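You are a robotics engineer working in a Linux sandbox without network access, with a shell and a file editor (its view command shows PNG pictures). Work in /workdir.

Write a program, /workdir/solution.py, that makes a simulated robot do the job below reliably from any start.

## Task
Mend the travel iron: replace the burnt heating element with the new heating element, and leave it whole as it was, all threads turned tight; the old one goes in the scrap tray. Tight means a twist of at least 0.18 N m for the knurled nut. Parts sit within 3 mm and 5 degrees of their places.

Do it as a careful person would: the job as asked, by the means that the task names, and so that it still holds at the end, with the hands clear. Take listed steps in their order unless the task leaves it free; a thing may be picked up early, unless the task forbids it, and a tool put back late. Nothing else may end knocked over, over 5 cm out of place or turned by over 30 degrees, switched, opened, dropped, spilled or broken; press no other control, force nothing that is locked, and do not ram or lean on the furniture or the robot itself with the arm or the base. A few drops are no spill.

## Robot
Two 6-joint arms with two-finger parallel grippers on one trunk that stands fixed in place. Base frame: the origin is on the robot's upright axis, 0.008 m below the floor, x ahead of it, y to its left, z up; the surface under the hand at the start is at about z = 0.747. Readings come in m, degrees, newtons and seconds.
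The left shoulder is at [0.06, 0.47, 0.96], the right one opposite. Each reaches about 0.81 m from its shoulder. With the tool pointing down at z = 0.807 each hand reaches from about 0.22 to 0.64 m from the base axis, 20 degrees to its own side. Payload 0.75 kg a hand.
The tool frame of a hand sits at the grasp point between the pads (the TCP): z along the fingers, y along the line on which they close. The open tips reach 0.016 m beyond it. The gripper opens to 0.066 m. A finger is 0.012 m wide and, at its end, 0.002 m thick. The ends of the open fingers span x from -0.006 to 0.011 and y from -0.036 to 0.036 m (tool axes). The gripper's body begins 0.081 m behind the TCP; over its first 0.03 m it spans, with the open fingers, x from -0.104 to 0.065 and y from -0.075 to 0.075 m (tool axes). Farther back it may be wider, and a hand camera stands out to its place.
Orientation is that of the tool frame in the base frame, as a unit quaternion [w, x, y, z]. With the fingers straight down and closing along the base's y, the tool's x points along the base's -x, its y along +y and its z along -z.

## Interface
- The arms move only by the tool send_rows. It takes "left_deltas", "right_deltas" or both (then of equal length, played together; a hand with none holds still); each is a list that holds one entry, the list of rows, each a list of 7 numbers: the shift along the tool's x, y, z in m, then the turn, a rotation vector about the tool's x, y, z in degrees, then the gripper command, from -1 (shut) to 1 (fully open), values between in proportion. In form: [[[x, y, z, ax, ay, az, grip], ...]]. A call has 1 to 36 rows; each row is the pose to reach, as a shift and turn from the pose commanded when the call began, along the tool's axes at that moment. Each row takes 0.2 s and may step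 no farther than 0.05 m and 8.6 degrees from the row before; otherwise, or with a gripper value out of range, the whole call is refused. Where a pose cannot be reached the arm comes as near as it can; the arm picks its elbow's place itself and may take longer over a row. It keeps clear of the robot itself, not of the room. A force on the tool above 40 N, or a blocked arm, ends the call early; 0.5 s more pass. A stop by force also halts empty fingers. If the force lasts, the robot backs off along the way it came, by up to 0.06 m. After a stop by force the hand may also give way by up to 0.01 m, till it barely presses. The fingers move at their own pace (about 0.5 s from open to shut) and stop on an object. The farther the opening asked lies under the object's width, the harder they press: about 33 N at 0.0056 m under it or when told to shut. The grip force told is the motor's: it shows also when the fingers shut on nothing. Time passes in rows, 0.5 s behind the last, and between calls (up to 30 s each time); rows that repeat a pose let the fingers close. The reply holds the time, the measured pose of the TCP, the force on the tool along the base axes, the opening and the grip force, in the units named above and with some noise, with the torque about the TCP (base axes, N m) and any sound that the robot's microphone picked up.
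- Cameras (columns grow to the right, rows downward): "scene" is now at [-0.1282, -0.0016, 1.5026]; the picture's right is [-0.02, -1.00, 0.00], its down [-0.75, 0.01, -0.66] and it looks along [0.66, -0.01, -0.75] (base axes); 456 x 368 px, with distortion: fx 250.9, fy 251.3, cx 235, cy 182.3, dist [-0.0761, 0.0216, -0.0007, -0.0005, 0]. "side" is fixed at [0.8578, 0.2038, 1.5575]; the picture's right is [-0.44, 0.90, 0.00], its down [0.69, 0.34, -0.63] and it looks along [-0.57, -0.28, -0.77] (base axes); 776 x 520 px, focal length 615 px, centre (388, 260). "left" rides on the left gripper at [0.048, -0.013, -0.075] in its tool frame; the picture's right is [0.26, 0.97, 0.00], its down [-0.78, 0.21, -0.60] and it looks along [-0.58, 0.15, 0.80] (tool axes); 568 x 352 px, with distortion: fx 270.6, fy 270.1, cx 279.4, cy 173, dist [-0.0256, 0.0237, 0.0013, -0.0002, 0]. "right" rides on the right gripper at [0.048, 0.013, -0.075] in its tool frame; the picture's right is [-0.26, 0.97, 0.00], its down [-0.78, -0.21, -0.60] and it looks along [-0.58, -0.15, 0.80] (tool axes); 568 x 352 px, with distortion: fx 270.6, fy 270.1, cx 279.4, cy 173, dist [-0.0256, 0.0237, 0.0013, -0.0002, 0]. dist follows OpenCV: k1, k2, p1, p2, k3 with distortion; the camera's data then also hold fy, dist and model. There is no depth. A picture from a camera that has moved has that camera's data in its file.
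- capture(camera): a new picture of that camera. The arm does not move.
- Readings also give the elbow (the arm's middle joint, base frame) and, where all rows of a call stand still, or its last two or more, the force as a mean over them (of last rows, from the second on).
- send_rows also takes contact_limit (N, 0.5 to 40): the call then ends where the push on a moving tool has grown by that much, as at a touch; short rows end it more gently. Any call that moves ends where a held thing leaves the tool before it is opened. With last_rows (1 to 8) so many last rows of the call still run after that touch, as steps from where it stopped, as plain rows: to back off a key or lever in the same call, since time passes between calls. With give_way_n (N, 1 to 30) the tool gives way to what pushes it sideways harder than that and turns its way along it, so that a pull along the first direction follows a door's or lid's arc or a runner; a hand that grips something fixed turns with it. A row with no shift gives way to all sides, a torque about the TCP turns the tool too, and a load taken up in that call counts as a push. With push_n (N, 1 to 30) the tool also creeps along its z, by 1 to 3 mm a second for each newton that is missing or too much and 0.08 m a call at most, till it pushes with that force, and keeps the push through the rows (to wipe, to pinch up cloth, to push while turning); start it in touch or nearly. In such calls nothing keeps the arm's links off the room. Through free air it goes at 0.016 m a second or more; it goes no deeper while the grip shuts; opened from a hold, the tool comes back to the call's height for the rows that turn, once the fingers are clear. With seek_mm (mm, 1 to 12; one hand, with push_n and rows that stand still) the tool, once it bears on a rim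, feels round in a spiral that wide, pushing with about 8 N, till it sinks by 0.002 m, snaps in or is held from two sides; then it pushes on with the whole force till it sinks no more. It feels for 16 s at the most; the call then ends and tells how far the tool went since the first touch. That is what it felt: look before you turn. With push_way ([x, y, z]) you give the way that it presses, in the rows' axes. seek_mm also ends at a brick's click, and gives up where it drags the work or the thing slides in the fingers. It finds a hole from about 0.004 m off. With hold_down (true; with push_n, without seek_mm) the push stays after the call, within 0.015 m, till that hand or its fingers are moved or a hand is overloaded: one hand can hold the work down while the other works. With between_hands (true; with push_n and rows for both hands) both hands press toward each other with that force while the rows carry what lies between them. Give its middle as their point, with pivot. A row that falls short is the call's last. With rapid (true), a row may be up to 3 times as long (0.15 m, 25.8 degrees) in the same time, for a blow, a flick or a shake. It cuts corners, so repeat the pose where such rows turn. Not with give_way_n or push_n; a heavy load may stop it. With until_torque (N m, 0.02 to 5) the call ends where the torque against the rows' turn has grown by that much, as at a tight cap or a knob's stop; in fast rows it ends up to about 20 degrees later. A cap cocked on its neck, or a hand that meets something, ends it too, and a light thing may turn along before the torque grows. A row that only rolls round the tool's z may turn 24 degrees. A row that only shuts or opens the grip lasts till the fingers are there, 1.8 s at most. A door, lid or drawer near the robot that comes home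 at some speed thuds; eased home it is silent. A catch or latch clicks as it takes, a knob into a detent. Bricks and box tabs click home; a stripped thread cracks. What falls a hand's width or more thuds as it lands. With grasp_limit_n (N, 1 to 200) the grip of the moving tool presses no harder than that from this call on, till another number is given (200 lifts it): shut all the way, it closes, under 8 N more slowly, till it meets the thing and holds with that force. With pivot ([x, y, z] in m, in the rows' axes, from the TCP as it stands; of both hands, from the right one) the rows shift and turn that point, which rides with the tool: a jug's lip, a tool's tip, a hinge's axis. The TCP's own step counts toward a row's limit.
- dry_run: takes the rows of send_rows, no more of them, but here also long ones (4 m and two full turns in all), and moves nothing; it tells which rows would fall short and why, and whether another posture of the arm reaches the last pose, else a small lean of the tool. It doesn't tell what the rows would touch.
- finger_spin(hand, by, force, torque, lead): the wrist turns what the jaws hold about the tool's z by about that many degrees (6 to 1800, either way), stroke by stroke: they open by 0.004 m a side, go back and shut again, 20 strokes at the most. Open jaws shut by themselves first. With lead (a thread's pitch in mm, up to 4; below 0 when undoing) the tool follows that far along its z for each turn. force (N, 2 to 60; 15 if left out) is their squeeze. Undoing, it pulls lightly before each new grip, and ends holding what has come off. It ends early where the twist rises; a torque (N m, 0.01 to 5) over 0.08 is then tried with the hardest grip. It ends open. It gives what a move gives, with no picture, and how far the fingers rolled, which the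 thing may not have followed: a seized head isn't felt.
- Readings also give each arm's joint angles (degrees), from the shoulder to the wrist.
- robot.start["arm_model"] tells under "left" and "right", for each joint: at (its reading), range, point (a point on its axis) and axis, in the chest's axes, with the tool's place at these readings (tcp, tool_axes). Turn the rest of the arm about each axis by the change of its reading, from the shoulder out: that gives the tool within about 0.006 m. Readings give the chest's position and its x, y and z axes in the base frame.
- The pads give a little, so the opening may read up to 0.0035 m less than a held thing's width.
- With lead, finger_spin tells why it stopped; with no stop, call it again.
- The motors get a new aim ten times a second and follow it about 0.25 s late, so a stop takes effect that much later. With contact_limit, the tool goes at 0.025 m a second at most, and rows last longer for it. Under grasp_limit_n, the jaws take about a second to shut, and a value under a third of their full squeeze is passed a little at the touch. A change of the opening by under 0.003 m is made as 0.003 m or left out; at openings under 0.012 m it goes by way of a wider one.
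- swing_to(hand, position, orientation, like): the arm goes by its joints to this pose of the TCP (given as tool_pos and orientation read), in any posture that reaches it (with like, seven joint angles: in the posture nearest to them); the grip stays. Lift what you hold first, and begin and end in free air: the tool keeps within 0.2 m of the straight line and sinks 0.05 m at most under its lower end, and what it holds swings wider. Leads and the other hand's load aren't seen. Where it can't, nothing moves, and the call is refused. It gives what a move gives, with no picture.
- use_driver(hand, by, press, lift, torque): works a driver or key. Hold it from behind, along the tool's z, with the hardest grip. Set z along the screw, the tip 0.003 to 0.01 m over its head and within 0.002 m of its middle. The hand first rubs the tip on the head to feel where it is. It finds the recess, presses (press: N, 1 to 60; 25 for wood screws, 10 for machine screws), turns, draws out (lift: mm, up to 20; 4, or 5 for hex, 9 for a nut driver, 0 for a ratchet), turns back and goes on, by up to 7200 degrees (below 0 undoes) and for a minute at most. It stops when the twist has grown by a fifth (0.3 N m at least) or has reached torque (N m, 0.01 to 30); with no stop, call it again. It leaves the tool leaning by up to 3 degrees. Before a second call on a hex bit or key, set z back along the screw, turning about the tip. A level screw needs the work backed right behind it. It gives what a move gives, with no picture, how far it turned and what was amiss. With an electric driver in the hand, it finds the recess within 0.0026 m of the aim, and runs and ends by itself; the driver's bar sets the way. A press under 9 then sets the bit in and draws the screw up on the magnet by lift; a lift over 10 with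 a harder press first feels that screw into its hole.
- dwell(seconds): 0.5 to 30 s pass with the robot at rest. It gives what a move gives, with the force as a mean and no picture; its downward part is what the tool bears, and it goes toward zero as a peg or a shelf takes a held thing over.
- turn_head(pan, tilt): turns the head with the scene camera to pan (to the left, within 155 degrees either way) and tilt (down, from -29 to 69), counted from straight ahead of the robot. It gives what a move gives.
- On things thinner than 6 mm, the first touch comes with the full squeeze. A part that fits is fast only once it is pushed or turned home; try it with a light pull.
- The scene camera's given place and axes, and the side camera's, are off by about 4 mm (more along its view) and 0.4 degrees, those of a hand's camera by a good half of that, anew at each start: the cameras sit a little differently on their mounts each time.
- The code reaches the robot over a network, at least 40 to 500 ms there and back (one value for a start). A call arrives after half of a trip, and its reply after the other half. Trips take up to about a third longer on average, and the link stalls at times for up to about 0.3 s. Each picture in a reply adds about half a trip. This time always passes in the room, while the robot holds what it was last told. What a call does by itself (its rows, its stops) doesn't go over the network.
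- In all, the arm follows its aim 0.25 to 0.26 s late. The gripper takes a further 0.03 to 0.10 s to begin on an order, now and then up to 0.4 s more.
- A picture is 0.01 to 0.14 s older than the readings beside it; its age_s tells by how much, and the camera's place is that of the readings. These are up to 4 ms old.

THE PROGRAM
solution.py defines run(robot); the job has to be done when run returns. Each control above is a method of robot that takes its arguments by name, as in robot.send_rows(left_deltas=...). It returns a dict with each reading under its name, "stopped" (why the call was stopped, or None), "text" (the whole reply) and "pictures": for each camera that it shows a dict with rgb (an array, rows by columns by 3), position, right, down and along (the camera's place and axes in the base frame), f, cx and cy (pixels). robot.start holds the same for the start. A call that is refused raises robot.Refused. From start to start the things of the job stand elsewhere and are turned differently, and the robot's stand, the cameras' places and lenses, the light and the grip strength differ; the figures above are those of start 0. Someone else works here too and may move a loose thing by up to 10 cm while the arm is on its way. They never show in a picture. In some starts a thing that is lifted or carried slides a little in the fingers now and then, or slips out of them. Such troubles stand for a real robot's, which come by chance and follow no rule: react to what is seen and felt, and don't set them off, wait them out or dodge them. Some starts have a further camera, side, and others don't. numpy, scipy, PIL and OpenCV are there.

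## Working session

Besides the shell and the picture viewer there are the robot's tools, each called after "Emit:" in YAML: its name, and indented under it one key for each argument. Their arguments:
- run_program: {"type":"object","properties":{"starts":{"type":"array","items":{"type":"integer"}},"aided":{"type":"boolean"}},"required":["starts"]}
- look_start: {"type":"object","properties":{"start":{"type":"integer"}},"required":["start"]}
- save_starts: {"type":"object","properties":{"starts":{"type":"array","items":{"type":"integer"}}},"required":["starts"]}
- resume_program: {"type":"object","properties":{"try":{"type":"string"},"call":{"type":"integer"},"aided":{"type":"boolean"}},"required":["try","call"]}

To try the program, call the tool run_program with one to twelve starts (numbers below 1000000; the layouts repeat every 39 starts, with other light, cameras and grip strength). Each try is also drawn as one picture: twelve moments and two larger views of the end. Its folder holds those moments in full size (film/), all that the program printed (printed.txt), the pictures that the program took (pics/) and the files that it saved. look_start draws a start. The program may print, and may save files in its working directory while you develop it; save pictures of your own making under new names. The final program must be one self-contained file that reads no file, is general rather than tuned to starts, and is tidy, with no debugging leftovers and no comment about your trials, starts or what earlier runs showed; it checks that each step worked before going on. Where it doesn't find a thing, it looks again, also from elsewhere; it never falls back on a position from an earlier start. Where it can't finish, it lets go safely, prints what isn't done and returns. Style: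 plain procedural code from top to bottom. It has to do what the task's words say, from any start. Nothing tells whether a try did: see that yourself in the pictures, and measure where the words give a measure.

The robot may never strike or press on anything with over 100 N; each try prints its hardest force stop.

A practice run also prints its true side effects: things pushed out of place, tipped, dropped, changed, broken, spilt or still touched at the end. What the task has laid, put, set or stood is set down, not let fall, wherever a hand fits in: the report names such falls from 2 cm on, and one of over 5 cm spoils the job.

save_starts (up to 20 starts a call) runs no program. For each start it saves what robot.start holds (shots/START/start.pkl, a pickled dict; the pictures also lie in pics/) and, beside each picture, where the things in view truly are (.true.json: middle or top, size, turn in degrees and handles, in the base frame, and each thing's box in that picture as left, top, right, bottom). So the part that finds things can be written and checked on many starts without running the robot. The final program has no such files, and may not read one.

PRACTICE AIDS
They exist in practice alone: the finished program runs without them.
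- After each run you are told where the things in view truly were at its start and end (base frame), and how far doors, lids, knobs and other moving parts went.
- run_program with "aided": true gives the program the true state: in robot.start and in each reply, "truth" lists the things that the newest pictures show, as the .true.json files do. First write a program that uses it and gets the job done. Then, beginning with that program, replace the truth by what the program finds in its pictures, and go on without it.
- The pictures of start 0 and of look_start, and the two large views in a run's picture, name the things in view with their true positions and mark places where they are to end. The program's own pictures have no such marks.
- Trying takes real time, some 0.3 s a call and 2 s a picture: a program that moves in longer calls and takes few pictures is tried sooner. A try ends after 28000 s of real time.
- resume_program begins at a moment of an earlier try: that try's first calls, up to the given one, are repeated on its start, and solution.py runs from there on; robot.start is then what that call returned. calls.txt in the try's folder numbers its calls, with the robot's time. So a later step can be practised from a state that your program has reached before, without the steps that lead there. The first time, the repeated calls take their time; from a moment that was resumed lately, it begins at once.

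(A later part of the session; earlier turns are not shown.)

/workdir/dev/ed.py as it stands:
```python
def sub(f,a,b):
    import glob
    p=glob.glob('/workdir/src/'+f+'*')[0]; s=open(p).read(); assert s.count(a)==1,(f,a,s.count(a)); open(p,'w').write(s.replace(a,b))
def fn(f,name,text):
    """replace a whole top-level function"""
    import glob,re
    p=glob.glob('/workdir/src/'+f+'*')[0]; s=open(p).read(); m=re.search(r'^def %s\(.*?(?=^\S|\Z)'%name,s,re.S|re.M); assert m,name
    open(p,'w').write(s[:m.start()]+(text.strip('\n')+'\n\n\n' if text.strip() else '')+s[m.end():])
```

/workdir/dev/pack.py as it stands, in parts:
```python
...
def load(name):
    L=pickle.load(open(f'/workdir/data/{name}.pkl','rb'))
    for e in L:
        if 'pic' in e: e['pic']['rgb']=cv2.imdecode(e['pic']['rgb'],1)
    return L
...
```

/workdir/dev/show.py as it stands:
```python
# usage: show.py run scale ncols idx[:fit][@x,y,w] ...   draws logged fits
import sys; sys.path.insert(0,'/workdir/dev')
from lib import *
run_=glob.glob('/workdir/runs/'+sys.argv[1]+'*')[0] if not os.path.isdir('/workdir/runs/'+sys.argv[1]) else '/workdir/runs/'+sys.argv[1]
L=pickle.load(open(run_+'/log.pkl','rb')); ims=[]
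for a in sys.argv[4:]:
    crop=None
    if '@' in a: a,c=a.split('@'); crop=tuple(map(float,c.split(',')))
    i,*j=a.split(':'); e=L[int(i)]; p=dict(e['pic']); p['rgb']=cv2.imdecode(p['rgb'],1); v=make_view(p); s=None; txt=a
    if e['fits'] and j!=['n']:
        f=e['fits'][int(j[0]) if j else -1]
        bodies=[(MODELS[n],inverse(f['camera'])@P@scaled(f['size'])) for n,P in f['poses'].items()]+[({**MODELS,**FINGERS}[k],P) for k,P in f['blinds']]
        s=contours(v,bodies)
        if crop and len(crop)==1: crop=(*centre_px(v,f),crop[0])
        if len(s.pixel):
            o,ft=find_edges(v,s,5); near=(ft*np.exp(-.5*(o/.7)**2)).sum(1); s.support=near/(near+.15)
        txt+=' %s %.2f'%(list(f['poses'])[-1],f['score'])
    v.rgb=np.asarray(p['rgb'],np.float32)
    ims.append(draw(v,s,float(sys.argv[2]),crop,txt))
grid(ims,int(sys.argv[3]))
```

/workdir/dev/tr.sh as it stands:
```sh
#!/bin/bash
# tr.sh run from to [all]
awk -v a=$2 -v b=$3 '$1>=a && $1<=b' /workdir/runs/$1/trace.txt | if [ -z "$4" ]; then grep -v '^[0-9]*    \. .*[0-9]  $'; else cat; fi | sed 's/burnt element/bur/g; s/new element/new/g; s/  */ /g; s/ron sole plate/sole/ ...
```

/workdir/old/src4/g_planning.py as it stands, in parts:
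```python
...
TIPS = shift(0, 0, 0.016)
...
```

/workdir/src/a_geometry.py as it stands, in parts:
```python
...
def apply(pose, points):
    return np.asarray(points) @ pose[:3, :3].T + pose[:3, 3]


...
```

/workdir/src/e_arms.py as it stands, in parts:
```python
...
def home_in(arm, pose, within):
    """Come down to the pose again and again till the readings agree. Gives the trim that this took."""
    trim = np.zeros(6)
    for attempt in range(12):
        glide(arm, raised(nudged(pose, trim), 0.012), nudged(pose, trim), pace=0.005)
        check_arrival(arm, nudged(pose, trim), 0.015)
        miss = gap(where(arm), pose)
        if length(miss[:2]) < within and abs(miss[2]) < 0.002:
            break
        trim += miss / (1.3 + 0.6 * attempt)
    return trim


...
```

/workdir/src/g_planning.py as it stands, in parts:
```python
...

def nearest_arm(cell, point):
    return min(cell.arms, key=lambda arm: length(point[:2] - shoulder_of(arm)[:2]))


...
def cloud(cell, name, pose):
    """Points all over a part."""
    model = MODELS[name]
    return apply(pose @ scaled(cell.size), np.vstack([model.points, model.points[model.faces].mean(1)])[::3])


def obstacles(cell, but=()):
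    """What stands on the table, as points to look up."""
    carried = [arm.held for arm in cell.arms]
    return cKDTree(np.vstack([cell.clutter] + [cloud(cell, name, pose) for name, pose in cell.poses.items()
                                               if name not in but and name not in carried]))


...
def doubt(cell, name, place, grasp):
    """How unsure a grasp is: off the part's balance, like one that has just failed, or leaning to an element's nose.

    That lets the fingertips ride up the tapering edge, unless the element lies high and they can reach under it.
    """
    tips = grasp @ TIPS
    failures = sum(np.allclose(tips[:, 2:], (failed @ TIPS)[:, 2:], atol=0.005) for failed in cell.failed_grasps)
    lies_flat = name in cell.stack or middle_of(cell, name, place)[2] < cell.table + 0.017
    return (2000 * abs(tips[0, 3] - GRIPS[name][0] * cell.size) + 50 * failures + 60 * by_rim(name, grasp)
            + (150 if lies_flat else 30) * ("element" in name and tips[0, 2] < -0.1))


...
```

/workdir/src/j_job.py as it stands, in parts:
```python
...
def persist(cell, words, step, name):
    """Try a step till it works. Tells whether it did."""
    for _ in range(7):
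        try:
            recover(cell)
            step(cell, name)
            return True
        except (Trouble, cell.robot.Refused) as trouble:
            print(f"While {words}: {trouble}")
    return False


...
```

```bash
cd /workdir && dev/tr.sh 046_start812 325 440 | cut -c1-150 | grep -v 'fit [0-9]* bur 0.[0-3]'
```

```text
327 fit 45 bur 0.64 [ 0.5 1.8 -0.8 0.7 0.3 0.2] tilt0.7 ERR [-1.5 -2.2 1.7] 0 t0
327 fit 45 bur 0.64 [ 0.6 -5.1 -12.8 0.7 0.3 0.2] tilt0.7 ERR [-1.5 -2.2 1.7] 0 t0
327 fit 45 bur 0.64 [ 0.7 -12.1 -24.8 0.7 0.3 0.2] tilt0.7 ERR [-1.5 -2.2 1.7] 0 t0
327 fit 45 bur 0.64 [ 0.5 1.8 -0.8 0.7 0.3 0.2] tilt0.7 ERR [-1.5 -2.2 1.7] 0 t0
327 fit 45 bur 0.64 [-0. 0. -0. 0. 0. -0.] tilt0.7 ERR [-1.5 -2.2 1.7] 0 t0
327 fit 45 bur 0.64 [ 0. -0. -0. -0. -0. -0.] tilt0.7 ERR [-1.5 -2.2 1.7] 0 t0
327 fit 45 bur 0.64 [ 0. -0. -0. -0. -0. -0.] tilt0.7 ERR [-1.5 -2.2 1.7] 0 t0
327 fit 45 bur 0.63 [ 0.4 1.9 -0.6 0.2 0. 0.2] tilt0.2 ERR [-1.6 -2.1 2.2] 0 t0
331 home_in miss [ 0.7 0.5 -0.4 0.1 -0.1 -0.5] trim [-0.5 -0.8 0.4 -0. 0. 0.1] q [ 62.3 40.7 87.3 -1.6 51. -38.1]
337 lift left bur
339 fit 46 bur 0.56 [ 0. 0.9 -0.1 -0.1 0. 0.3] tilt0.7 ERR [-1.5 -1.7 1.6] 1 t1
339 fit 46 bur 0.51 [-0.6 -5.2 -2.3 2.9 -0.3 0.7] tilt3.5 ERR [-2.1 -7.8 -0.6] 1 t1
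339 set_down left 
340 . l t832 [380. 111.8 777.3] q5 -54.6 F [3.6, -3.8, -1.1] Mz -0.01 op0.0 20.0 STOP stopped in row 8 (left hand): the held thing left the tool; the 
340 TROUBLE stopped in row 8 (left hand): the held thing left the tool; the commanded pose is now the measured one
340 recover 
343 search bur
347 candidate 0.20 0.05 [372.9 120.9 751.1]
347 candidate 0.00 0.70 [325.3 92.9 741.1]
347 candidate 0.34 0.73 [318.6 98.2 763.7]
347 candidate 0.55 0.68 [320.4 76.5 751.7]
347 candidate 0.56 0.68 [319.9 77.1 753.7]
347 candidate 0.40 0.68 [322.1 80.6 751.3]
347 candidate 0.36 0.60 [306.4 94.4 788.6]
347 candidate 0.25 0.60 [302.7 38.7 747.6]
347 candidate 0.26 0.59 [294.3 49.7 777.2]
347 candidate 0.32 0.45 [292. 9.8 752.9]
347 candidate 0.33 0.38 [284.9 26.5 789.3]
350 fit 48 bur 0.60 [ 3.6 -3.8 -12. -5.9 12.5 0.1] tilt0.3 ERR [-2.4 -2.7 1.7] 1 t0
350 fit 48 bur 0.59 [ 8.9 -8.6 -23.9 -5.9 11.9 0. ] tilt0.3 ERR [-2.5 -2.7 1.8] 0 t0
350 fit 48 bur 0.59 [ 14.2 -13.3 -35.5 -5.7 12.4 0.2] tilt0.4 ERR [-2.7 -2.7 2.2] 1 t0
350 fit 48 bur 0.60 [ 3.6 -3.8 -12.1 -6. 12. 0. ] tilt0.2 ERR [-2.4 -2.8 1.6] 0 t0
350 fit 48 bur 0.59 [ 0.1 -0. -0. -0.1 0.7 0.1] tilt1.0 ERR [-2.3 -2.7 1.7] 1 t0
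350 fit 48 bur 0.59 [ 0.2 -0. -0.1 -0.1 1.3 0.1] tilt1.0 ERR [-2.3 -2.8 1.7] 1 t0
350 fit 48 bur 0.59 [ 0.3 -0.1 -0.5 -0.3 0.8 0. ] tilt1.0 ERR [-2.3 -2.7 1.7] 1 t0
350 fit 48 bur 0.59 [-0.4 0.1 -0.2 0. 0. -0.1] tilt0.0 ERR [-2.8 -2.6 2.6] 0 t0
350 STEP 6 scrap bur
350 find_tray 
353 take_hold left bur 
356 fit 50 bur 0.58 [ 1.7 0.5 -0.5 0.5 0.3 0.3] tilt0.6 ERR [-1.1 -2.1 2.1] 1 t0
356 fit 50 bur 0.58 [ 2.2 -6.3 -12.5 0.5 0.3 0.3] tilt0.7 ERR [-1.1 -2.1 2.1] 1 t0
356 fit 50 bur 0.58 [ 1.7 0.5 -0.5 0.5 0.3 0.3] tilt0.6 ERR [-1.1 -2.1 2.1] 1 t0
356 fit 50 bur 0.58 [ 0. -0. -0. -0. 0. -0.] tilt0.6 ERR [-1.1 -2.1 2.1] 1 t0
356 fit 50 bur 0.58 [ 0. -0. -0. -0. -0. -0.] tilt0.6 ERR [-1.1 -2.1 2.1] 1 t0
356 fit 50 bur 0.57 [ 1.6 0.6 -0.4 0.2 -0. 0.3] tilt0.2 ERR [-1.2 -2. 2.4] 1 t0
359 home_in miss [ 0.3 0.5 -0.6 0.1 -0.3 -0.1] trim [-1. 0.1 -0. 0.1 0.2 -0. ] q [ 56.7 40.3 88. -1.5 50.8 -40.6]
361 TROUBLE the fingers met something on their way to the bur
361 recover 
361 search bur
364 candidate 0.57 0.64 [323.3 73.5 742. ]
364 candidate 0.54 0.60 [321. 74.7 745.8]
364 candidate 0.53 0.60 [320.4 75. 747.3]
364 candidate 0.34 0.53 [318.5 94.6 754.5]
364 candidate 0.34 0.54 [310. 100.8 779.4]
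364 candidate 0.18 0.51 [159.7 16.7 754. ]
364 candidate 0.16 0.50 [162.9 45.8 802.4]
364 candidate 0.19 0.55 [161.2 14.5 749.8]
364 candidate 0.18 0.51 [161.7 30.6 793.7]
364 candidate 0.32 0.52 [329.8 92.7 748.8]
364 candidate 0.32 0.53 [319.9 110.7 781.6]
367 fit 52 bur 0.59 [ 0.5 0. 0.1 -0.3 -4.1 -0.1] tilt0.6 ERR [-2.3 -2.4 2.1] 0 t0
367 fit 52 bur 0.59 [ 5.8 -4.7 -11.7 -0.2 -3.8 -0.1] tilt0.9 ERR [-2.4 -2.4 2.3] 1 t0
367 fit 52 bur 0.59 [ 11.2 -9.5 -23.5 -0.1 -3.7 -0. ] tilt1.0 ERR [-2.4 -2.4 2.5] 1 t0
367 fit 52 bur 0.59 [ 0.4 0. 0.1 -0.3 -4.1 -0.1] tilt0.6 ERR [-2.3 -2.4 2.1] 0 t0
367 fit 52 bur 0.59 [ 0. -0. -0.1 -0.1 -0.4 -0.1] tilt0.3 ERR [-2.3 -2.4 2. ] 0 t0
367 fit 52 bur 0.59 [ 0.1 -0. -0.3 -0.2 -0.6 -0.1] tilt0.3 ERR [-2.3 -2.4 2. ] 0 t0
367 fit 52 bur 0.59 [ 0.2 -0.1 -0.5 -0.3 -0.7 -0.2] tilt0.3 ERR [-2.3 -2.4 2. ] 0 t0
367 fit 52 bur 0.59 [ 0.2 0.1 -0.1 0. 0. -0.2] tilt0.0 ERR [-2.6 -2.3 2.6] 0 t0
367 STEP 6 scrap bur
367 find_tray 
370 take_hold left bur 
373 fit 54 bur 0.61 [ 1.8 -0.1 -0.7 0.4 0.3 0.3] tilt0.5 ERR [-0.7 -2.4 1.9] 1 t0
373 fit 54 bur 0.61 [ 2.1 -7.9 -12.7 0.4 0.3 0.3] tilt0.5 ERR [-0.7 -2.4 2. ] 1 t0
373 fit 54 bur 0.41 [ 2.3 -13.1 -18. 5.3 -8.2 -0.7] tilt9.8 ERR [-0.9 0.3 8.6] 0 t0
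373 fit 54 bur 0.61 [ 1.8 -0.1 -0.7 0.4 0.3 0.3] tilt0.5 ERR [-0.7 -2.4 1.9] 1 t0
373 fit 54 bur 0.61 [ 0. -0. -0. 0. 0. 0.] tilt0.5 ERR [-0.7 -2.4 1.9] 1 t0
373 fit 54 bur 0.61 [ 0. -0. -0. -0. -0. 0.] tilt0.5 ERR [-0.7 -2.4 1.9] 1 t0
373 fit 54 bur 0.42 [-0.2 -0.5 -1.1 -1.1 -0.6 0.2] tilt9.7 ERR [-1.1 -0.2 7.5] 0 t0
373 fit 54 bur 0.60 [ 1.8 -0. -0.4 0.1 0. 0.3] tilt0.1 ERR [-0.8 -2.4 2.4] 1 t0
376 home_in miss [-0.1 0. -0.4 -0.1 0.3 0.2] trim [-1. 0.7 -0.8 0.2 0.1 -0.2] q [ 55.9 38.9 90.8 -2.1 49.2 -41.5]
380 TROUBLE the fingers missed the bur
380 recover 
383 search bur
386 candidate 0.53 0.57 [317.7 76.5 747.2]
386 candidate 0.54 0.57 [317.7 76.5 747.3]
386 candidate 0.53 0.57 [317.5 76.8 748.6]
386 candidate 0.00 0.58 [321.2 87. 737.2]
386 candidate 0.35 0.56 [309.9 95. 771.7]
386 candidate 0.18 0.50 [159.6 15. 754.6]
386 candidate 0.16 0.53 [162.7 45.6 790.1]
386 candidate 0.19 0.54 [161.5 13.5 747.8]
386 candidate 0.19 0.56 [160.7 29.1 785.5]
386 candidate 0.00 0.52 [327.1 95.9 751. ]
386 candidate 0.31 0.57 [319.1 104.4 770.1]
389 fit 56 bur 0.51 [ 3.4 -1.2 -8.1 -6. 2.3 -1.3] tilt15.5 ERR [-1.9 -2.7 -0.8] -1 t0
389 fit 56 bur 0.52 [ 8.6 -6. -19.4 -5.5 3. -1.1] tilt14.7 ERR [-2.1 -2.7 -0.2] -1 t0
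389 fit 56 bur 0.51 [ 13.5 -10.7 -30.3 -4.9 -0.7 -0.7] tilt18.2 ERR [-2.6 -2.5 1. ] -0 t0
389 fit 56 bur 0.56 [ 3.6 -1.3 -6.6 -3.4 15. -0.6] tilt2.6 ERR [-1.7 -2.8 0.6] -1 t0
389 fit 56 bur 0.51 [ 0.1 -0. -0.5 -0.6 -0.2 -0.2] tilt15.9 ERR [-1.7 -2.7 -1.2] -1 t0
389 fit 56 bur 0.53 [ 0.3 -0.1 -0.5 -0.1 2. -0.3] tilt12.8 ERR [-1.7 -2.7 -0.6] -1 t0
389 fit 56 bur 0.50 [ 0.9 -0.1 -2.5 -2.2 1.1 -0.9] tilt17.6 ERR [-1.8 -2.7 -1.5] -1 t0
389 fit 56 bur 0.58 [-0.7 0.3 -0.2 0. 0. 0.6] tilt0.1 ERR [-2.4 -2.5 2.6] -0 t0
389 STEP 6 scrap bur
389 find_tray 
392 take_hold left bur 
395 fit 58 bur 0.58 [ 1.9 0.1 -0.9 0.2 -0.3 0.1] tilt0.4 ERR [-0.5 -2.4 1.7] -0 t0
395 fit 58 bur 0.57 [ 1.8 -9.5 -12.9 0.3 -0.3 0.1] tilt0.4 ERR [-0.5 -2.4 1.8] -0 t0
395 fit 58 bur 0.45 [ 3.6 -6.7 -16. 0. -0.3 -1.3] tilt0.3 ERR [ 1.3 9.9 10.6] -2 t0
395 fit 58 bur 0.57 [ 1.9 0.1 -0.9 0.3 -0.3 0.1] tilt0.4 ERR [-0.5 -2.4 1.7] -0 t0
395 fit 58 bur 0.57 [ 0. -0. 0. -0. -0. 0.] tilt0.4 ERR [-0.5 -2.4 1.7] -0 t0
395 fit 58 bur 0.57 [ 0. -0. -0. -0. -0. -0.] tilt0.4 ERR [-0.5 -2.4 1.7] -0 t0
395 fit 58 bur 0.44 [-0.2 -0.3 -0.8 -0.9 -1.3 0.1] tilt1.7 ERR [1.1 9.7 9.8] -1 t0
395 fit 58 bur 0.56 [ 1.8 0.2 -0.6 0.1 -0. 0.1] tilt0.1 ERR [-0.6 -2.3 2.2] -0 t0
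399 home_in miss [-0.4 0.8 -1.1 0.2 0.1 0.3] trim [-0.4 -0.9 0.9 -0.1 -0. -0.2] q [ 52.9 35.8 98.1 12.6 37.7 -58.2]
401 TROUBLE the fingers met something on their way to the bur
401 recover 
401 search bur
404 candidate 0.54 0.55 [317.8 76.7 745.5]
404 candidate 0.55 0.55 [317.8 76.6 745.4]
404 candidate 0.53 0.55 [317.2 77.2 748.7]
404 candidate 0.36 0.58 [316. 94.4 756.8]
404 candidate 0.35 0.54 [309.8 97.7 773.3]
404 candidate 0.19 0.52 [159. 21.5 755. ]
404 candidate 0.17 0.52 [162.1 55.2 796.7]
404 candidate 0.00 0.37 [329.4 114.9 747.8]
404 candidate 0.34 0.54 [311.6 115.9 790.9]
404 candidate 0.18 0.52 [160.8 21. 751.9]
404 candidate 0.19 0.54 [161.1 35.8 785.7]
407 fit 60 bur 0.50 [ 14.2 -11.2 -31.4 -6. 4. -1.9] tilt18.4 ERR [-1.7 -2.9 -1.9] -1 t0
407 fit 60 bur 0.50 [ 8.8 -6.4 -18.9 -5.4 4.9 -1.8] tilt17.4 ERR [-1.8 -2.9 -1.4] -1 t0
407 STEP 6 scrap bur
407 find_tray 
410 take_hold left bur 
413 fit 62 bur 0.62 [ 1. 0.7 3.5 5.2 17.6 0.7] tilt0.2 ERR [-0.7 -2.2 1.5] -0 t0
413 fit 62 bur 0.62 [ 2.9 -9.7 -8.5 5.2 17.7 0.7] tilt0.2 ERR [-0.7 -2.2 1.6] -0 t0
413 fit 62 bur 0.62 [ 4.9 -20.1 -20.5 5.2 17.7 0.7] tilt0.2 ERR [-0.7 -2.2 1.6] -0 t0
413 fit 62 bur 0.62 [ 1. 0.7 3.5 5.2 17.6 0.7] tilt0.2 ERR [-0.7 -2.2 1.5] -0 t0
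413 fit 62 bur 0.62 [-0. 0. 0.1 0. 0.2 0. ] tilt0.3 ERR [-0.7 -2.2 1.6] -0 t0
413 fit 62 bur 0.62 [0. 0. 0. 0. 0.2 0. ] tilt0.3 ERR [-0.7 -2.2 1.6] -0 t0
413 fit 62 bur 0.62 [ 0. -0. -0. 0. 0.2 0. ] tilt0.3 ERR [-0.7 -2.2 1.6] -0 t0
413 fit 62 bur 0.60 [-0.1 0.3 -0.6 0.1 0. -0. ] tilt0.1 ERR [-0.8 -1.9 2.2] -0 t0
413 TROUBLE the bur doesn't lie as it seemed to
413 recover 
413 STEP 6 scrap bur
413 find_tray 
416 take_hold left bur 
419 fit 64 bur 0.61 [ 0.3 -0.5 -0.3 0.3 0.5 0.2] tilt0.7 ERR [-0.5 -2.5 1.9] 0 t0
419 fit 64 bur 0.61 [ 0.2 -9.4 -12.3 0.3 0.5 0.2] tilt0.7 ERR [-0.5 -2.5 2. ] 0 t0
419 fit 64 bur 0.61 [ 0. -18.2 -24.2 0.3 0.6 0.2] tilt0.8 ERR [-0.5 -2.4 2. ] 0 t0
419 fit 64 bur 0.61 [ 0.3 -0.5 -0.3 0.3 0.5 0.2] tilt0.7 ERR [-0.5 -2.5 1.9] 0 t0
419 fit 64 bur 0.61 [ 0. -0. 0. 0. 0. 0.] tilt0.7 ERR [-0.5 -2.5 1.9] 0 t0
419 fit 64 bur 0.61 [ 0. -0. -0. -0. 0. 0.] tilt0.7 ERR [-0.5 -2.5 1.9] 0 t0
419 fit 64 bur 0.61 [-0. -0. -0.1 -0. -0. -0. ] tilt0.7 ERR [-0.5 -2.5 1.9] 0 t0
419 fit 64 bur 0.60 [ 0.3 -0.4 -0.4 0.1 0. 0.2] tilt0.1 ERR [-0.5 -2.4 2.4] 0 t0
423 home_in miss [ 0.3 0. -0.3 0.2 -0. -0.1] trim [-0.7 0.3 -0.7 0.1 0.2 -0. ] q [ 54.8 37.2 94.3 -1.5 47.5 -45.3]
425 TROUBLE the fingers met something on their way to the bur
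425 recover 
425 search bur
428 candidate 0.55 0.57 [318.2 76.4 745.2]
428 candidate 0.55 0.56 [318.2 76.4 745.3]
428 candidate 0.54 0.56 [317.8 76.8 747.2]
428 candidate 0.38 0.61 [320.8 79.8 736.7]
428 candidate 0.35 0.53 [309.9 101.1 773.2]
428 candidate 0.18 0.53 [158.5 21.2 747.7]
428 candidate 0.18 0.53 [157.9 36.7 788. ]
428 candidate 0.32 0.48 [328.6 93. 747.2]
428 candidate 0.34 0.56 [315.4 115.7 783.9]
428 candidate 0.20 0.51 [159.9 23.4 760.8]
428 candidate 0.19 0.49 [160.2 35.9 791.7]
431 fit 66 bur 0.51 [ 8.7 -5.7 -20.4 -7.4 -0.1 -1.9] tilt22.9 ERR [-1.5 -2.6 -3.2] -1 t0
431 fit 66 bur 0.50 [ 12.9 -10.4 -27.9 -2.6 2.4 -0.5] tilt19.4 ERR [-2.7 -2.4 1.2] -0 t0
431 fit 66 bur 0.50 [ 2.9 -1. -5.8 -3.8 5.7 -1.2] tilt16.3 ERR [-1.9 -2.6 -0.6] -1 t0
431 fit 66 bur 0.50 [ 2.9 -1. -5.8 -3.8 5.7 -1.2] tilt16.3 ERR [-1.9 -2.6 -0.6] -1 t0
431 fit 66 bur 0.51 [ 0.8 -0.2 -1.8 -1.2 3.8 -0.8] tilt15.8 ERR [-1.8 -2.6 -0.6] -1 t0
431 STEP 6 scrap bur
431 find_tray 
434 take_hold left bur 
437 fit 68 bur 0.63 [ 0.9 0.2 2.4 3.8 15.7 0.8] tilt0.4 ERR [-0.9 -2.4 1.7] -0 t0
437 fit 68 bur 0.63 [ 2.9 -7.5 -9.6 3.8 15.7 0.8] tilt0.4 ERR [-0.9 -2.4 1.8] -0 t0
437 fit 68 bur 0.42 [ 4.1 -3.7 -16. -2.8 0.8 -0.7] tilt16.0 ERR [-1.8 9.2 7.4] -2 t0
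437 fit 68 bur 0.63 [ 0.9 0.2 2.4 3.8 15.7 0.8] tilt0.4 ERR [-0.9 -2.4 1.7] -0 t0
437 fit 68 bur 0.63 [0. 0. 0. 0. 0.2 0. ] tilt0.6 ERR [-0.9 -2.4 1.8] -0 t0
437 fit 68 bur 0.63 [ 0. -0. 0. 0. 0.2 0. ] tilt0.6 ERR [-0.9 -2.4 1.8] -0 t0
437 fit 68 bur 0.48 [ 0.4 -0.9 -2.8 -2.4 2.7 -0.2] tilt14.9 ERR [-1.4 8.3 4.6] -2 t0
437 fit 68 bur 0.62 [-0.1 0.1 -0.6 0.1 0.1 -0.1] tilt0.1 ERR [-1. -2.3 2.2] -0 t0
437 TROUBLE the bur doesn't lie as it seemed to
440 END wall 1126 cpu 115 pics 69
```

```bash
cd /workdir && cat dev/mshow.py | head -40; cat src/i_finding.py
```

```text
# usage: mshow.py scale ncols run/idx[:fit][@w] ...
import sys,subprocess,cv2,numpy as np
ims=[]
for a in sys.argv[3:]:
    r,i=a.split('/'); subprocess.run(['python3','/workdir/dev/show.py',r.replace('_','_start'),sys.argv[1],'1',i]); ims.append(cv2.imread('/tmp/z.png'))
n=int(sys.argv[2])
while len(ims)%n: ims.append(ims[0]*0)
cv2.imwrite('/tmp/z.png',np.vstack([np.hstack(ims[i:i+n]) for i in range(0,len(ims),n)]))
# ---------------------------------------------------------------- finding

def table_grid(step):
    return np.mgrid[0.15:0.8:step, -0.75:0.75:step].transpose(1, 2, 0)


def look_up(view, image, points, outside):
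    """An image's values where these points show."""
    seen = apply(inverse(view.pose), points)
    pixels = to_pixels(view, seen)
    shown = in_picture(view, pixels, 0) & (seen[..., 2] > 0.03)
    values = image[tuple(np.moveaxis(np.rint(pixels * shown[..., None]).astype(int), -1, 0)[::-1])]
    values[~shown] = outside
    return values


def on_table(cell, spots, height=0):
    return np.insert(spots, 2, cell.table + height, -1)


def materials(cell, view):
    """For each pixel, the chance of each material."""
    tints = tint(view.rgb)
    samples, table = look_up(view, tints, on_table(cell, table_grid(0.01)), 9).reshape(-1, 3), TABLE_TINT
    for width in (0.12, 0.08, 0.05, 0.04, 0.03, 0.03):
        weights = np.exp(-0.5 * length((samples - table) / [0.6, width, width]) ** 2)
        table = (weights @ samples + table) / (weights.sum() + 1)
    misses = ((tints[:, :, None] - table - TINTS) / TINT_SPREADS) ** 2
    chances = (1 + misses.sum(-1) / 6) ** -4.5 / TINT_SPREADS.prod(-1)
    return chances / chances.sum(-1, keepdims=True)


def plan_view(cell, names, pose):
    """Points on and around the parts as seen from high above, with the material at each."""
    corners = apply(pose @ scaled(cell.size), np.vstack([MODELS[name].points for name in names]))
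    low, high = corners.min(0) - 0.012, corners.max(0) + 0.012
    rays = np.mgrid[low[0]:high[0]:17j, low[1]:high[1]:11j].reshape(2, -1).T * [1, -1] / 9
    camera = shift(0, 0, cell.table + 9) @ turn("x", 180)
    depth, stuff = cast_rays(rays, parts_seen(cell, camera, dict.fromkeys(names, pose)))
    return apply(camera, np.c_[rays * depth[:, None], depth]), stuff


def likely_poses(cell, view, names, count):
    """Poses on the table at which the picture's colours suit the parts, the best first."""
    chances = materials(cell, view)
    chances[..., 0] = chances[..., :3] @ [1, 0.3, 1]
    scored = []
    for face in FACES[names[0]]:
        pose = lying(cell, names[0], np.zeros(2), face)
        points, stuff = plan_view(cell, names, pose)
        core = min(points[stuff > 0], key=lambda point: length(points[stuff > 0] - point).sum())
        pose, points = shift(*-core[:2], 0) @ pose, points - core * [1, 1, 0]
        weights = np.where(stuff > 0, 0.65 / np.sum(stuff > 0), 0.35 / np.sum(stuff == 0))
        own = cv2.dilate(chances[..., np.unique(stuff)[1:]].sum(-1), None)
        spots = table_grid(0.006).reshape(-1, 2)
        spots = spots[look_up(view, own, on_table(cell, spots, core[2] - cell.table), 0) > 0.5]
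        spots = np.insert(spots[::len(spots) // 3000 + 1], 2, 0, 1)
        index = np.arange(own.size).reshape(own.shape)
        for yaw in range(0, 360, 12):
            pixels = look_up(view, index, spots[:, None] + apply(turn("z", yaw), points), -1)
            scores = np.log(0.05 + (pixels >= 0) * chances.reshape(own.size, -1)[pixels, stuff]) @ weights
            scored += [(scores[i], spots[i], turn("z", yaw) @ pose) for i in np.argsort(-scores)[:150]]
    chosen = []
    for score, spot, pose in sorted(scored, key=lambda entry: -entry[0]):
        if score > -2 and len(chosen) < count and all(
                length(spot - near) > 0.05 or length(gap(pose, other)[3:]) > 60 for near, other in chosen):
            chosen.append((spot, pose))
    return [shift(*spot) @ pose for spot, pose in chosen]


def recognise(cell, view, names):
    """The pose at which both the contours and the colours of the parts show in the view, or None.

    Where the contours are very clear, the colours need only be alike.
    """
    chances, found, guesses = materials(cell, view), [], [cell.poses[name] for name in names[:1] if name in cell.poses]
    for guess, height in product(likely_poses(cell, view, names, 5), (0,) if "sole" in names else (0.005, 0.04)):
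        guesses.append(nearer(cell, view, names[0], guess, height))
    for guess in guesses:
        poses = dict.fromkeys(names, guess)
        for spread in (1.5 * LOOSE, LOOSE):
            poses, share = fit(cell, view, poses, spread)
        points, stuff = plan_view(cell, names, poses[names[0]])
        seen = apply(inverse(view.pose), points[stuff > 0])
        _, shown = cast_rays(seen[:, :2] / seen[:, 2:], parts_seen(cell, view.pose, poses))
        colours = look_up(view, chances, points[stuff > 0], 0)
        colour = (colours @ ALIKE if share > 0.58 else colours)[np.arange(len(shown)), shown].mean()
        LOG('   candidate %.2f %.2f' % (share, colour), middle_of(cell, names[0], poses[names[0]]) * 1e3)
        if share > 0.44 and colour > 0.27:
            found.append((share + colour / 2, poses[names[0]]))
    return max(found, key=lambda entry: entry[0], default=(0, None))[1]


def map_table(cell, view):
    """Note where the table is bare, and where something other than a tray or a known part stands on it."""
    spots = table_grid(0.015)
    chances = look_up(view, cv2.blur(materials(cell, view), (3, 3)), on_table(cell, spots), 0)
    _, patches = cv2.connectedComponents(np.uint8(chances[..., 0] > 0.5), connectivity=4)
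    if not patches.any():
        raise Trouble("the table doesn't show")
    bare = patches == np.bincount(patches[patches > 0]).argmax()
    top = cv2.fillConvexPoly(np.zeros(bare.shape, np.uint8), cv2.convexHull(cv2.findNonZero(np.uint8(bare))), 1)
    seen = apply(inverse(view.pose), on_table(cell, spots)).reshape(-1, 3)
    known = cast_rays(seen[:, :2] / seen[:, 2:], parts_seen(cell, view.pose, cell.poses))[1].reshape(bare.shape) > 0
    flat = chances[..., [STUFF.red, STUFF.cloth, STUFF.blue, STUFF.black]].sum(-1) > 0.5
    clutter = cv2.morphologyEx(top & ~bare & ~cv2.dilate(np.uint8(known | flat), None), cv2.MORPH_OPEN, None) > 0
    cell.bare, cell.taken, cell.clutter = spots[bare], cKDTree(spots[~bare]), on_table(cell, spots[clutter], 0.09)


def red_patches(cell, view):
    """The red patches on the table, the most tray-like first: pose, and how far the shape is from a tray's."""
    bare, patches = materials(cell, view)[..., 0], []
    red = cv2.morphologyEx(np.uint8(tint(view.rgb)[..., 1] > 0.55), cv2.MORPH_OPEN, None)
    for border in cv2.findContours(red, cv2.RETR_EXTERNAL, cv2.CHAIN_APPROX_NONE)[0]:
        rim = cv2.convexHull(np.float32(on_level(view, border, cell.table + 0.01)[:, :2] * 1000))
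        middle, sides, angle = cv2.minAreaRect(rim)
        pose = shift(*np.array(middle) / 1000, cell.table + 0.005) @ turn("z", angle + 90 * (sides[0] < sides[1]))
        around = on_table(cell, (middle + 1.3 * (rim[:, 0] - middle)) / 1000)
        if min(sides) > 20 and look_up(view, bare, around, 0).mean() > 0.25:
            misfit = abs(max(sides) / 200 - 1), abs(min(sides) / 120 - 1), 1 - cv2.contourArea(rim) / np.prod(sides)
            patches.append((pose, max(misfit)))
    return sorted(patches, key=lambda patch: patch[1])


def head_view(cell):
    for arm in cell.arms:
        go_home(cell, arm)
    cell.robot.turn_head(pan=0, tilt=52)
    return make_view(cell.robot.capture(camera="scene")["pictures"]["scene"])


def look_for(cell, words, last, glimpses, find):
    """Look with the hands till find gives a pose: at its last place, where the head glimpses it, then all over."""
    def spots():
        yield from last
        yield from glimpses(head_view(cell))
        yield from ((x, y) for y in (0.1, -0.1, 0.27, -0.27, 0.44, -0.44) for x in (0.3, 0.5))

    for spot, spin in zip(spots(), cycle((0, 90, -90))):
        point = on_table(cell, np.clip(spot[:2], (0.22, -0.55), (0.62, 0.55)), 0.02)
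        arm = nearest_arm(cell, point)
        go_to(cell, arm, vantage(cell, arm, point, 0.33, spin))
        pose = find(hand_view(arm))
        if pose is not None:
            return pose
    raise Trouble(f"the {words} is nowhere to be seen")


def find_tray(cell):
    cell.tray = look_for(cell, "scrap tray", [] if cell.tray is None else [cell.tray[:3, 3]],
                         lambda view: [pose[:3, 3] for pose, _ in red_patches(cell, view)[:2] * 2],
                         lambda view: next((pose for pose, misfit in red_patches(cell, view) if misfit < 0.17), None))


def search(cell, name):
    """Find a loose part, or the sole with all that is on it, wherever it has got to."""
    names, last = cell.stack if name == "sole" else [name], cell.poses.get(name)

    def find(view):
        pose = recognise(cell, view, names)
        if pose is None:
            return None
        if name == "sole":
            return lying(cell, name, middle_of(cell, name, pose), turn("z", yaw_of(pose)))
        if name == "handle" and pose[:3, 0] @ last[:3, 0] < 0:
            pose = pose @ shift(2 * MIDDLES[name][0] * cell.size, 0, 0) @ turn("z", 180)
        cell.poses[name] = pose
        with suppress(Trouble):
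            look_at(cell, nearest_arm(cell, middle_of(cell, name)), name, 0)
            return cell.poses[name]

    found = look_for(cell, name, [] if last is None else [middle_of(cell, name)],
                     lambda view: [middle_of(cell, name, pose) for pose in likely_poses(cell, view, names, 5)], find)
    cell.poses.update(dict.fromkeys(names, found))
    cell.lost.discard(name)
```

```bash
cd /workdir && for r in "328 337" "357 361" "374 380" "396 401" "420 425"; do dev/tr.sh 046_start812 $r all | grep -v ' fit \|candidate' | cut -c1-130; echo; done; grep calib runs/046_start812/trace.txt; python3 dev/mshow.py 1 2 046_812/46:0 046_812/50:0 046_812/54:0 046_812/64:0
```

```text
328 . l t810 [288.8 47.8 775. ] q5 -38.4 F [-4.5, 9.2, 1.6] Mz 0.06 op65.9 0.1 
329 . l t812 [288.9 46.3 764.4] q5 -38.3 F [0.3, -1.2, 3.8] Mz 0.07 op65.9 0.0 
330 . l t814 [286.8 49.1 762.4] q5 -38.8 F [-3.4, 6.1, 2.4] Mz 0.0 op65.9 0.0 
331 . l t816 [287. 46.3 764.3] q5 -38.2 F [0.2, 0.8, 3.1] Mz 0.04 op65.9 0.0 
331 home_in miss [ 0.7 0.5 -0.4 0.1 -0.1 -0.5] trim [-0.5 -0.8 0.4 -0. 0. 0.1] q [ 62.3 40.7 87.3 -1.6 51. -38.1]
332 . l t818 [286.5 47.1 760.4] q5 -38.2 F [-1.8, 3.8, 3.5] Mz 0.02 op65.9 0.2 
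333 . l t819 [285.9 46.5 756.2] q5 -38.1 F [-1.0, 2.1, 3.6] Mz 0.06 op65.9 0.1 
334 . l t821 [285.9 46.3 753.1] q5 -38.1 F [-1.1, 2.4, 2.7] Mz 0.01 op65.9 0.0 
335 . l t822 [285.9 46.2 749.7] q5 -38.5 F [-2.2, 4.6, 3.3] Mz -0.02 op65.9 0.1 
336 . l t824 [286.2 45.7 747.9] q5 -38.5 F [-2.1, 5.1, 6.2] Mz 0.03 op65.9 0.1 
337 . l t826 [287.4 46. 748. ] q5 -38.5 F [-0.8, 2.0, 10.8] Mz 0.02 op50.8 32.4 
337 lift left bur

357 . l t867 [326.9 74.5 775.8] q5 -40.7 F [-5.0, 8.1, 2.9] Mz -0.1 op65.9 0.1 
358 . l t868 [327.3 72.9 764.2] q5 -40.6 F [-0.7, -0.1, 3.7] Mz -0.06 op65.9 0.0 
359 . l t871 [325.8 72.6 764.7] q5 -40.7 F [0.7, -0.6, 2.7] Mz -0.03 op65.9 0.0 
359 home_in miss [ 0.3 0.5 -0.6 0.1 -0.3 -0.1] trim [-1. 0.1 -0. 0.1 0.2 -0. ] q [ 56.7 40.3 88. -1.5 50.8 -40.6]
360 . l t872 [325.7 72.5 761.3] q5 -40.7 F [0.7, -0.8, 4.3] Mz 0.0 op65.9 0.0 
361 . l t874 [326. 72.3 760.7] q5 -40.4 F [-1.9, 3.0, 8.8] Mz 0.05 op65.9 0.0 
361 TROUBLE the fingers met something on their way to the bur
361 recover 
361 search bur

374 . l t901 [328.1 85.8 776.2] q5 -41.5 F [-4.7, 8.1, 1.8] Mz -0.02 op65.9 0.1 
375 . l t903 [329. 83.7 765.2] q5 -41.4 F [1.7, -0.9, 3.6] Mz 0.05 op65.9 0.1 
376 . l t905 [327.8 84.6 764.6] q5 -41.5 F [1.5, -1.5, 2.3] Mz 0.08 op65.9 0.1 
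376 home_in miss [-0.1 0. -0.4 -0.1 0.3 0.2] trim [-1. 0.7 -0.8 0.2 0.1 -0.2] q [ 55.9 38.9 90.8 -2.1 49.2 -41.5]
377 . l t906 [327.5 84.9 760.3] q5 -41.5 F [-0.3, -0.9, 3.8] Mz 0.07 op65.9 0.1 
378 . l t908 [327.2 85.6 755.7] q5 -41.5 F [-1.9, 2.3, 3.5] Mz 0.04 op65.9 0.0 
379 . l t909 [327.4 85.1 754.2] q5 -41.5 F [-2.3, 1.5, 6.5] Mz 0.09 op65.9 0.0 
380 . l t916 [328.4 85.5 754.1] q5 -42.2 F [-3.0, 6.8, 7.3] Mz -0.12 op55.4 32.8 
380 TROUBLE the fingers missed the bur
380 recover 

396 . l t949 [323.3 80. 775.4] q5 -57.3 F [-4.4, 7.2, 4.5] Mz -0.01 op65.9 0.0 
397 . l t951 [323.4 79. 763.8] q5 -57.9 F [-1.5, 3.1, 3.8] Mz -0.07 op65.9 0.0 
398 . l t953 [321.4 80.3 761.8] q5 -57.8 F [-4.5, 5.5, 4.1] Mz -0.07 op65.9 0.1 
399 . l t956 [322.7 78.1 764.7] q5 -58.1 F [-1.8, 2.9, 3.2] Mz 0.01 op65.9 0.0 
399 home_in miss [-0.4 0.8 -1.1 0.2 0.1 0.3] trim [-0.4 -0.9 0.9 -0.1 -0. -0.2] q [ 52.9 35.8 98.1 12.6 37.7 -58.2]
400 . l t957 [322.6 78. 762. ] q5 -58.1 F [-1.5, 1.8, 3.2] Mz -0.04 op65.9 0.0 
401 . l t958 [322.9 78. 760.3] q5 -58.0 F [-4.7, 6.4, 10.3] Mz -0.02 op65.5 0.0 
401 TROUBLE the fingers met something on their way to the bur
401 recover 
401 search bur

420 . l t1009 [327.9 98.6 776.9] q5 -45.4 F [-4.4, 6.5, 3.1] Mz 0.06 op65.9 0.1 
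421 . l t1011 [328.3 97.4 765.2] q5 -45.1 F [0.3, -0.4, 3.5] Mz 0.05 op65.9 0.0 
422 . l t1014 [326.7 99.5 764.3] q5 -45.5 F [0.5, -0.2, 2.4] Mz -0.05 op65.9 0.1 
423 . l t1016 [326.8 98.5 764.6] q5 -45.2 F [-0.4, 0.1, 3.1] Mz -0.03 op65.9 0.0 
423 home_in miss [ 0.3 0. -0.3 0.2 -0. -0.1] trim [-0.7 0.3 -0.7 0.1 0.2 -0. ] q [ 54.8 37.2 94.3 -1.5 47.5 -45.3]
424 . l t1017 [326.5 98.5 761. ] q5 -45.2 F [0.1, 0.9, 4.7] Mz 0.02 op65.9 0.1 
425 . l t1019 [326.8 98.1 760.8] q5 -44.8 F [-2.4, 2.7, 10.3] Mz 0.12 op65.5 0.0 
425 TROUBLE the fingers met something on their way to the bur
425 recover 
425 search bur

12 STEP 1 calibrate sole
52  calib size 0.9226 table 0.7328 [-0.6 -0.1 -0.1  2.6  0.5 -0. ] [ 0.   0.  -0.1 -1.3  1.6  2.1]
71  calib size 0.9203 table 0.7366 [-0.6 -0.1 -0.5  2.6  1.  -0. ] [ 0.  -0.1 -0.4 -1.4  2.   2.1]
```

View /tmp/z.png

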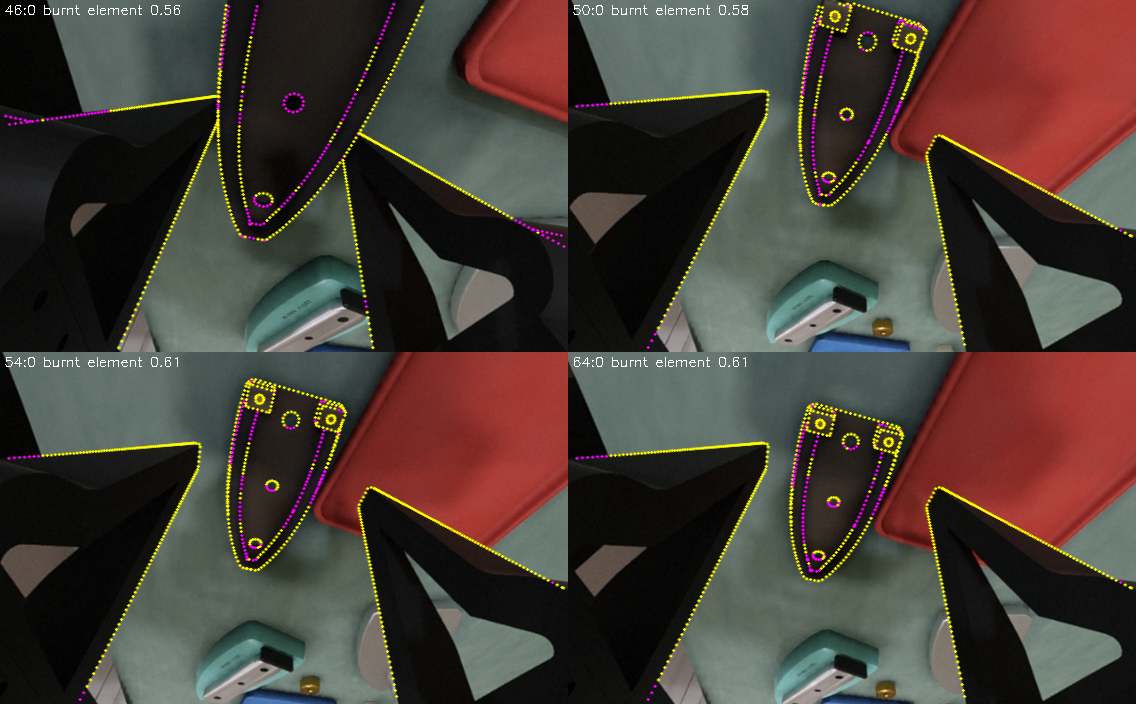

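```bash
cd /workdir && dev/tr.sh 046_start828 648 659 all | cut -c1-150; echo; dev/tr.sh 046_start830 304 313 all | cut -c1-150; cat runs/04[3-6]*/trace.txt | grep -c "40 N"; grep -h "40 N" runs/04[0-5]*/trace.txt | cut -c1-130
```

```text
648 . l t1344 [391.7 51.5 804. ] q5 108.6 F [-3.0, 2.2, 4.8] Mz 0.14 op26.5 33.3 
649 . l t1346 [391.7 51.5 803.8] q5 107.8 F [-1.7, 1.1, 2.1] Mz 0.05 op45.6 0.0 
650 . l t1347 [392. 51.4 825.2] q5 107.4 F [-0.4, 0.8, -5.8] Mz -0.04 op45.6 0.0 
651 . swing l t1348 [392. 51.4 825.3] q5 107.4 F [-0.8, 0.4, -4.9] Mz -0.04 op45.6 0.1 
652 . l t1349 [392.7 50.8 826.5] q5 150.5 F [6.1, -8.8, -3.7] Mz 0.0 op45.6 0.0 
653 fit 79 sole+new+hood+nut 0.69 [ 0.4 0.9 0. -0. 0. -0.2] tilt0.5 ERR [-1.7 -0.7 2.6] -0 t0
653 fit 79 nut 0.64 [ 0.1 -0.2 0.8 -0. 0. 0. ] tilt0.5 ERR [-1.3 -1.5 3.7] -120 t0
653 on pins nut 0.8442160102143381
654 . l t1351 [389.7 52.3 805.1] q5 151.0 F [1.5, -2.5, 4.0] Mz -0.07 op45.6 0.1 
655 . l t1354 [389.8 53.9 803. ] q5 151.2 F [-2.4, 3.0, 2.4] Mz 0.0 op45.6 0.1 
655 home_in miss [ 0.5 -0.8 1.6 -0.3 -0.2 -0.1] trim [ 0.5 0.6 -0.4 0.2 0.1 0.1] q [ 50.9 46.7 66.9 2.1 67.3 151.2]
656 . l t1354 [390.8 54. 804.1] q5 151.3 F [1.6, -1.2, -1.2] Mz 0.01 op33.7 0.0 STOP stopped in row 1 (left hand): the force on the tool passed its li
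656 TROUBLE the fingers missed the nut
656 recover 
657 . l t1356 [390.8 54. 804.1] q5 151.3 F [1.9, -2.2, 0.2] Mz 0.05 op53.4 0.0 
658 . l t1358 [391.2 54.4 859.8] q5 151.4 F [0.3, -0.4, -5.6] Mz -0.03 op53.4 0.1 
659 . l t1359 [391.1 53.7 862.5] q5 151.4 F [8.4, -9.5, -2.5] Mz 0.03 op65.6 0.2 
659 search sole

304 . l t707 [412.2 284.7 834.9] q5 85.5 F [8.8, -5.2, -5.7] Mz -0.04 op53.6 33.2 
305 . l t710 [416.1 302.3 776.5] q5 92.8 F [1.4, -1.1, 3.2] Mz -0.05 op53.6 32.9 
306 . swing l t711 [415.3 302.8 774.2] q5 92.8 F [-3.7, 1.2, 2.1] Mz -0.01 op53.6 33.3 
307 fit 42 bur 0.45 [ 0.2 0.3 0.1 -0.1 0. -0. ] tilt0.3 ERR [ 7.5 -2.1 1.7] 0 t1
307 fit 42 bur 0.46 [ 2.2 4.4 -1.1 -1.9 1.4 0.3] tilt2.3 ERR [9.5 2. 0.6] 1 t1
308 . l t713 [415.1 303.1 754.4] q5 93.6 F [-3.4, 1.1, 2.7] Mz 0.04 op53.6 32.8 
309 . l t715 [416.1 302.5 753.2] q5 93.6 F [-4.7, 2.2, 6.0] Mz -0.06 op53.6 33.1 
310 . l t716 [416.4 302.5 753. ] q5 93.6 F [-9.5, 5.9, 17.9] Mz 0.05 op53.6 33.0 
311 . l t717 [417.3 302. 753. ] q5 93.2 F [4.1, -2.0, 4.0] Mz -0.08 op61.2 0.1 STOP stopped in row 1 (left hand): the force on the tool passed its lim
312 . l t719 [414.3 302.6 810.9] q5 93.6 F [0.1, 0.2, -6.9] Mz -0.02 op65.7 0.0 
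313 . l t720 [414.4 302.6 811. ] q5 93.6 F [0.0, 0.1, -5.3] Mz -0.05 op65.7 0.1 
5
625    . send_ r t1405 [496.8 -49.4 792.7] q5 38.2 F [-5.7, -5.7, -5.1] Mz -0.02 op21.2 33.0 STOP stopped in row 25 (right hand): 
656    . send_ r t1473 [494.3 -47.4 798. ] q5 -63.0 F [-7.5, -6.2, -0.5] Mz 0.02 op21.2 32.6 STOP stopped in row 13 (right hand): 
416    . send_ l t937 [447.6  67.7 789.3] q5 -22.6 F [1.0, -0.5, 0.6] Mz 0.0 op55.4 33.5 STOP stopped in row 6 (left hand): the fo
```

```bash
cd /workdir && cat > /tmp/e.py <<'EOF'
import sys; sys.path.insert(0,'dev')
from ed import *
sub('g','''    carried = [arm.held for arm in cell.arms]
    return cKDTree(np.vstack([cell.clutter] + [cloud(cell, name, pose) for name, pose in cell.poses.items()
                                               if name not in but and name not in carried]))
''','''    carried = [arm.held for arm in cell.arms]
    parts = [cloud(cell, name, pose) for name, pose in cell.poses.items() if name not in but and name not in carried]
    return cKDTree(np.vstack([cell.clutter] + parts + ([] if cell.tray is None else [apply(cell.tray, TRAY_RIM)])))
''')
sub('g','''

def nearest_arm''','''TRAY_RIM = np.array([(x, y, 1) for x in range(-10, 11) for y in range(-6, 7) if abs(x) == 10 or abs(y) == 6]) / 100


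def nearest_arm''')
sub('g','''    failures = sum(np.allclose(tips[:, 2:], (failed @ TIPS)[:, 2:], atol=0.005) for failed in cell.failed_grasps)
''','''    unlike = [np.abs(failed @ TIPS - tips)[:, 2:] for failed in cell.failed_grasps]
    failures = sum(int(off.max() < 0.005) + int(off[1].max() < 0.005) for off in unlike)
''')
sub('g','50 * failures','30 * failures')
sub('j','range(7)','range(12)')
EOF
python3 /tmp/e.py && sed -n 1,20p src/g_planning.py && grep -n "def doubt" -A14 src/g_planning.py; cat dev/build.py; python3 - <<'EOF'
import pickle
print(list(pickle.load(open('/workdir/runs/046_start812/states.pkl','rb'))))
EOF
```

```text
# ---------------------------------------------------------------- planning

DOWN = turn("y", 180)
BETWEEN_ARMS = np.array([0.33, 0])
LOWEST, HIGHEST = np.array([[-60, -60, 28, -140, 14, -166], [110, 67.5, 165, 140, 120, 166]])
# Balls that cover the open hand: x, y, z and radius in the tool's frame.
HAND = np.array([(4, 35, 4, 8), (4, -35, 4, 8), (2, 42, -20, 16), (2, -42, -20, 16), (0, 50, -55, 26),
                 (0, -50, -55, 26), (48, 0, -85, 25), (0, 42, -112, 38), (0, -42, -112, 38), (-72, 0, -112, 36),
                 (0, 0, -150, 45), (0, 0, -200, 50)]) / 1000
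# Where the fingertips take each part (x, z), and what the opening then reads.
GRIPS = {"handle": (0.0045, 0.081, 0.022), "nut": (0, 0.0415, 0.0245), "hood": (0.014, 0.0305, 0.0316),
         "burnt element": (0.011, 0.009, 0.0553), "new element": (0.011, 0.009, 0.0553)}
TRAY_RIM = np.array([(x, y, 1) for x in range(-10, 11) for y in range(-6, 7) if abs(x) == 10 or abs(y) == 6]) / 100


def nearest_arm(cell, point):
    return min(cell.arms, key=lambda arm: length(point[:2] - shoulder_of(arm)[:2]))


def other_arm(cell, arm):
145:def doubt(cell, name, place, grasp):
146-    """How unsure a grasp is: off the part's balance, like one that has just failed, or leaning to an element's nose.
147-
148-    That lets the fingertips ride up the tapering edge, unless the element lies high and they can reach under it.
149-    """
150-    tips = grasp @ TIPS
151-    unlike = [np.abs(failed @ TIPS - tips)[:, 2:] for failed in cell.failed_grasps]
152-    failures = sum(int(off.max() < 0.005) + int(off[1].max() < 0.005) for off in unlike)
153-    lies_flat = name in cell.stack or middle_of(cell, name, place)[2] < cell.table + 0.017
154-    return (2000 * abs(tips[0, 3] - GRIPS[name][0] * cell.size) + 30 * failures + 60 * by_rim(name, grasp)
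155-            + (150 if lies_flat else 30) * ("element" in name and tips[0, 2] < -0.1))
156-
157-
158-def ways_to_grasp(cell, things, name, place, among, room=0.004):
159-    """Those (arm, grasp) pairs that work with the part at this place."""
# build.py [extra files] [resume=RUN:CALL[:endstep]]
import glob,sys,pickle,zlib,base64
s=''.join(open(f).read() for f in sorted(glob.glob('/workdir/src/*.py')))
for a in sys.argv[1:]:
    if a.startswith('resume='):
        r,n,*e=a[7:].split(':'); st=pickle.load(open(f'/workdir/runs/{r}/states.pkl','rb'))[int(n)]
        s+='\n_RESUME=(%s,%r,%s)\n'%(n,base64.b64encode(zlib.compress(st)),e[0] if e else None)
for f in sys.argv[1:]:
    if not f.startswith('resume='): s+='\n'+open(f).read()
open('/workdir/solution.py','w').write(s.rstrip()+'\n')
compile(s,'solution.py','exec'); print(len(s.splitlines()),'lines')
import dis,builtins
code=compile(s,'solution.py','exec'); stored={i.argval for i in dis.get_instructions(code) if i.opname=='STORE_NAME'}; used=set()
def walk(c):
    used.update(i.argval for i in dis.get_instructions(c) if i.opname in('LOAD_GLOBAL','LOAD_NAME'))
    for k in c.co_consts:
        if hasattr(k,'co_code'): walk(k)
walk(code); print('undefined',used-stored-set(dir(builtins))-{'_RESUME'},'unused',stored-used-{'run','__doc__'})
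[0, 12, 77, 93, 134, 264, 288, 350, 367, 389, 407, 413, 431]
```

```bash
cd /workdir && python3 dev/build.py dev/trace.py resume=046_start812:350
```

```text
1777 lines
undefined set() unused set()
```

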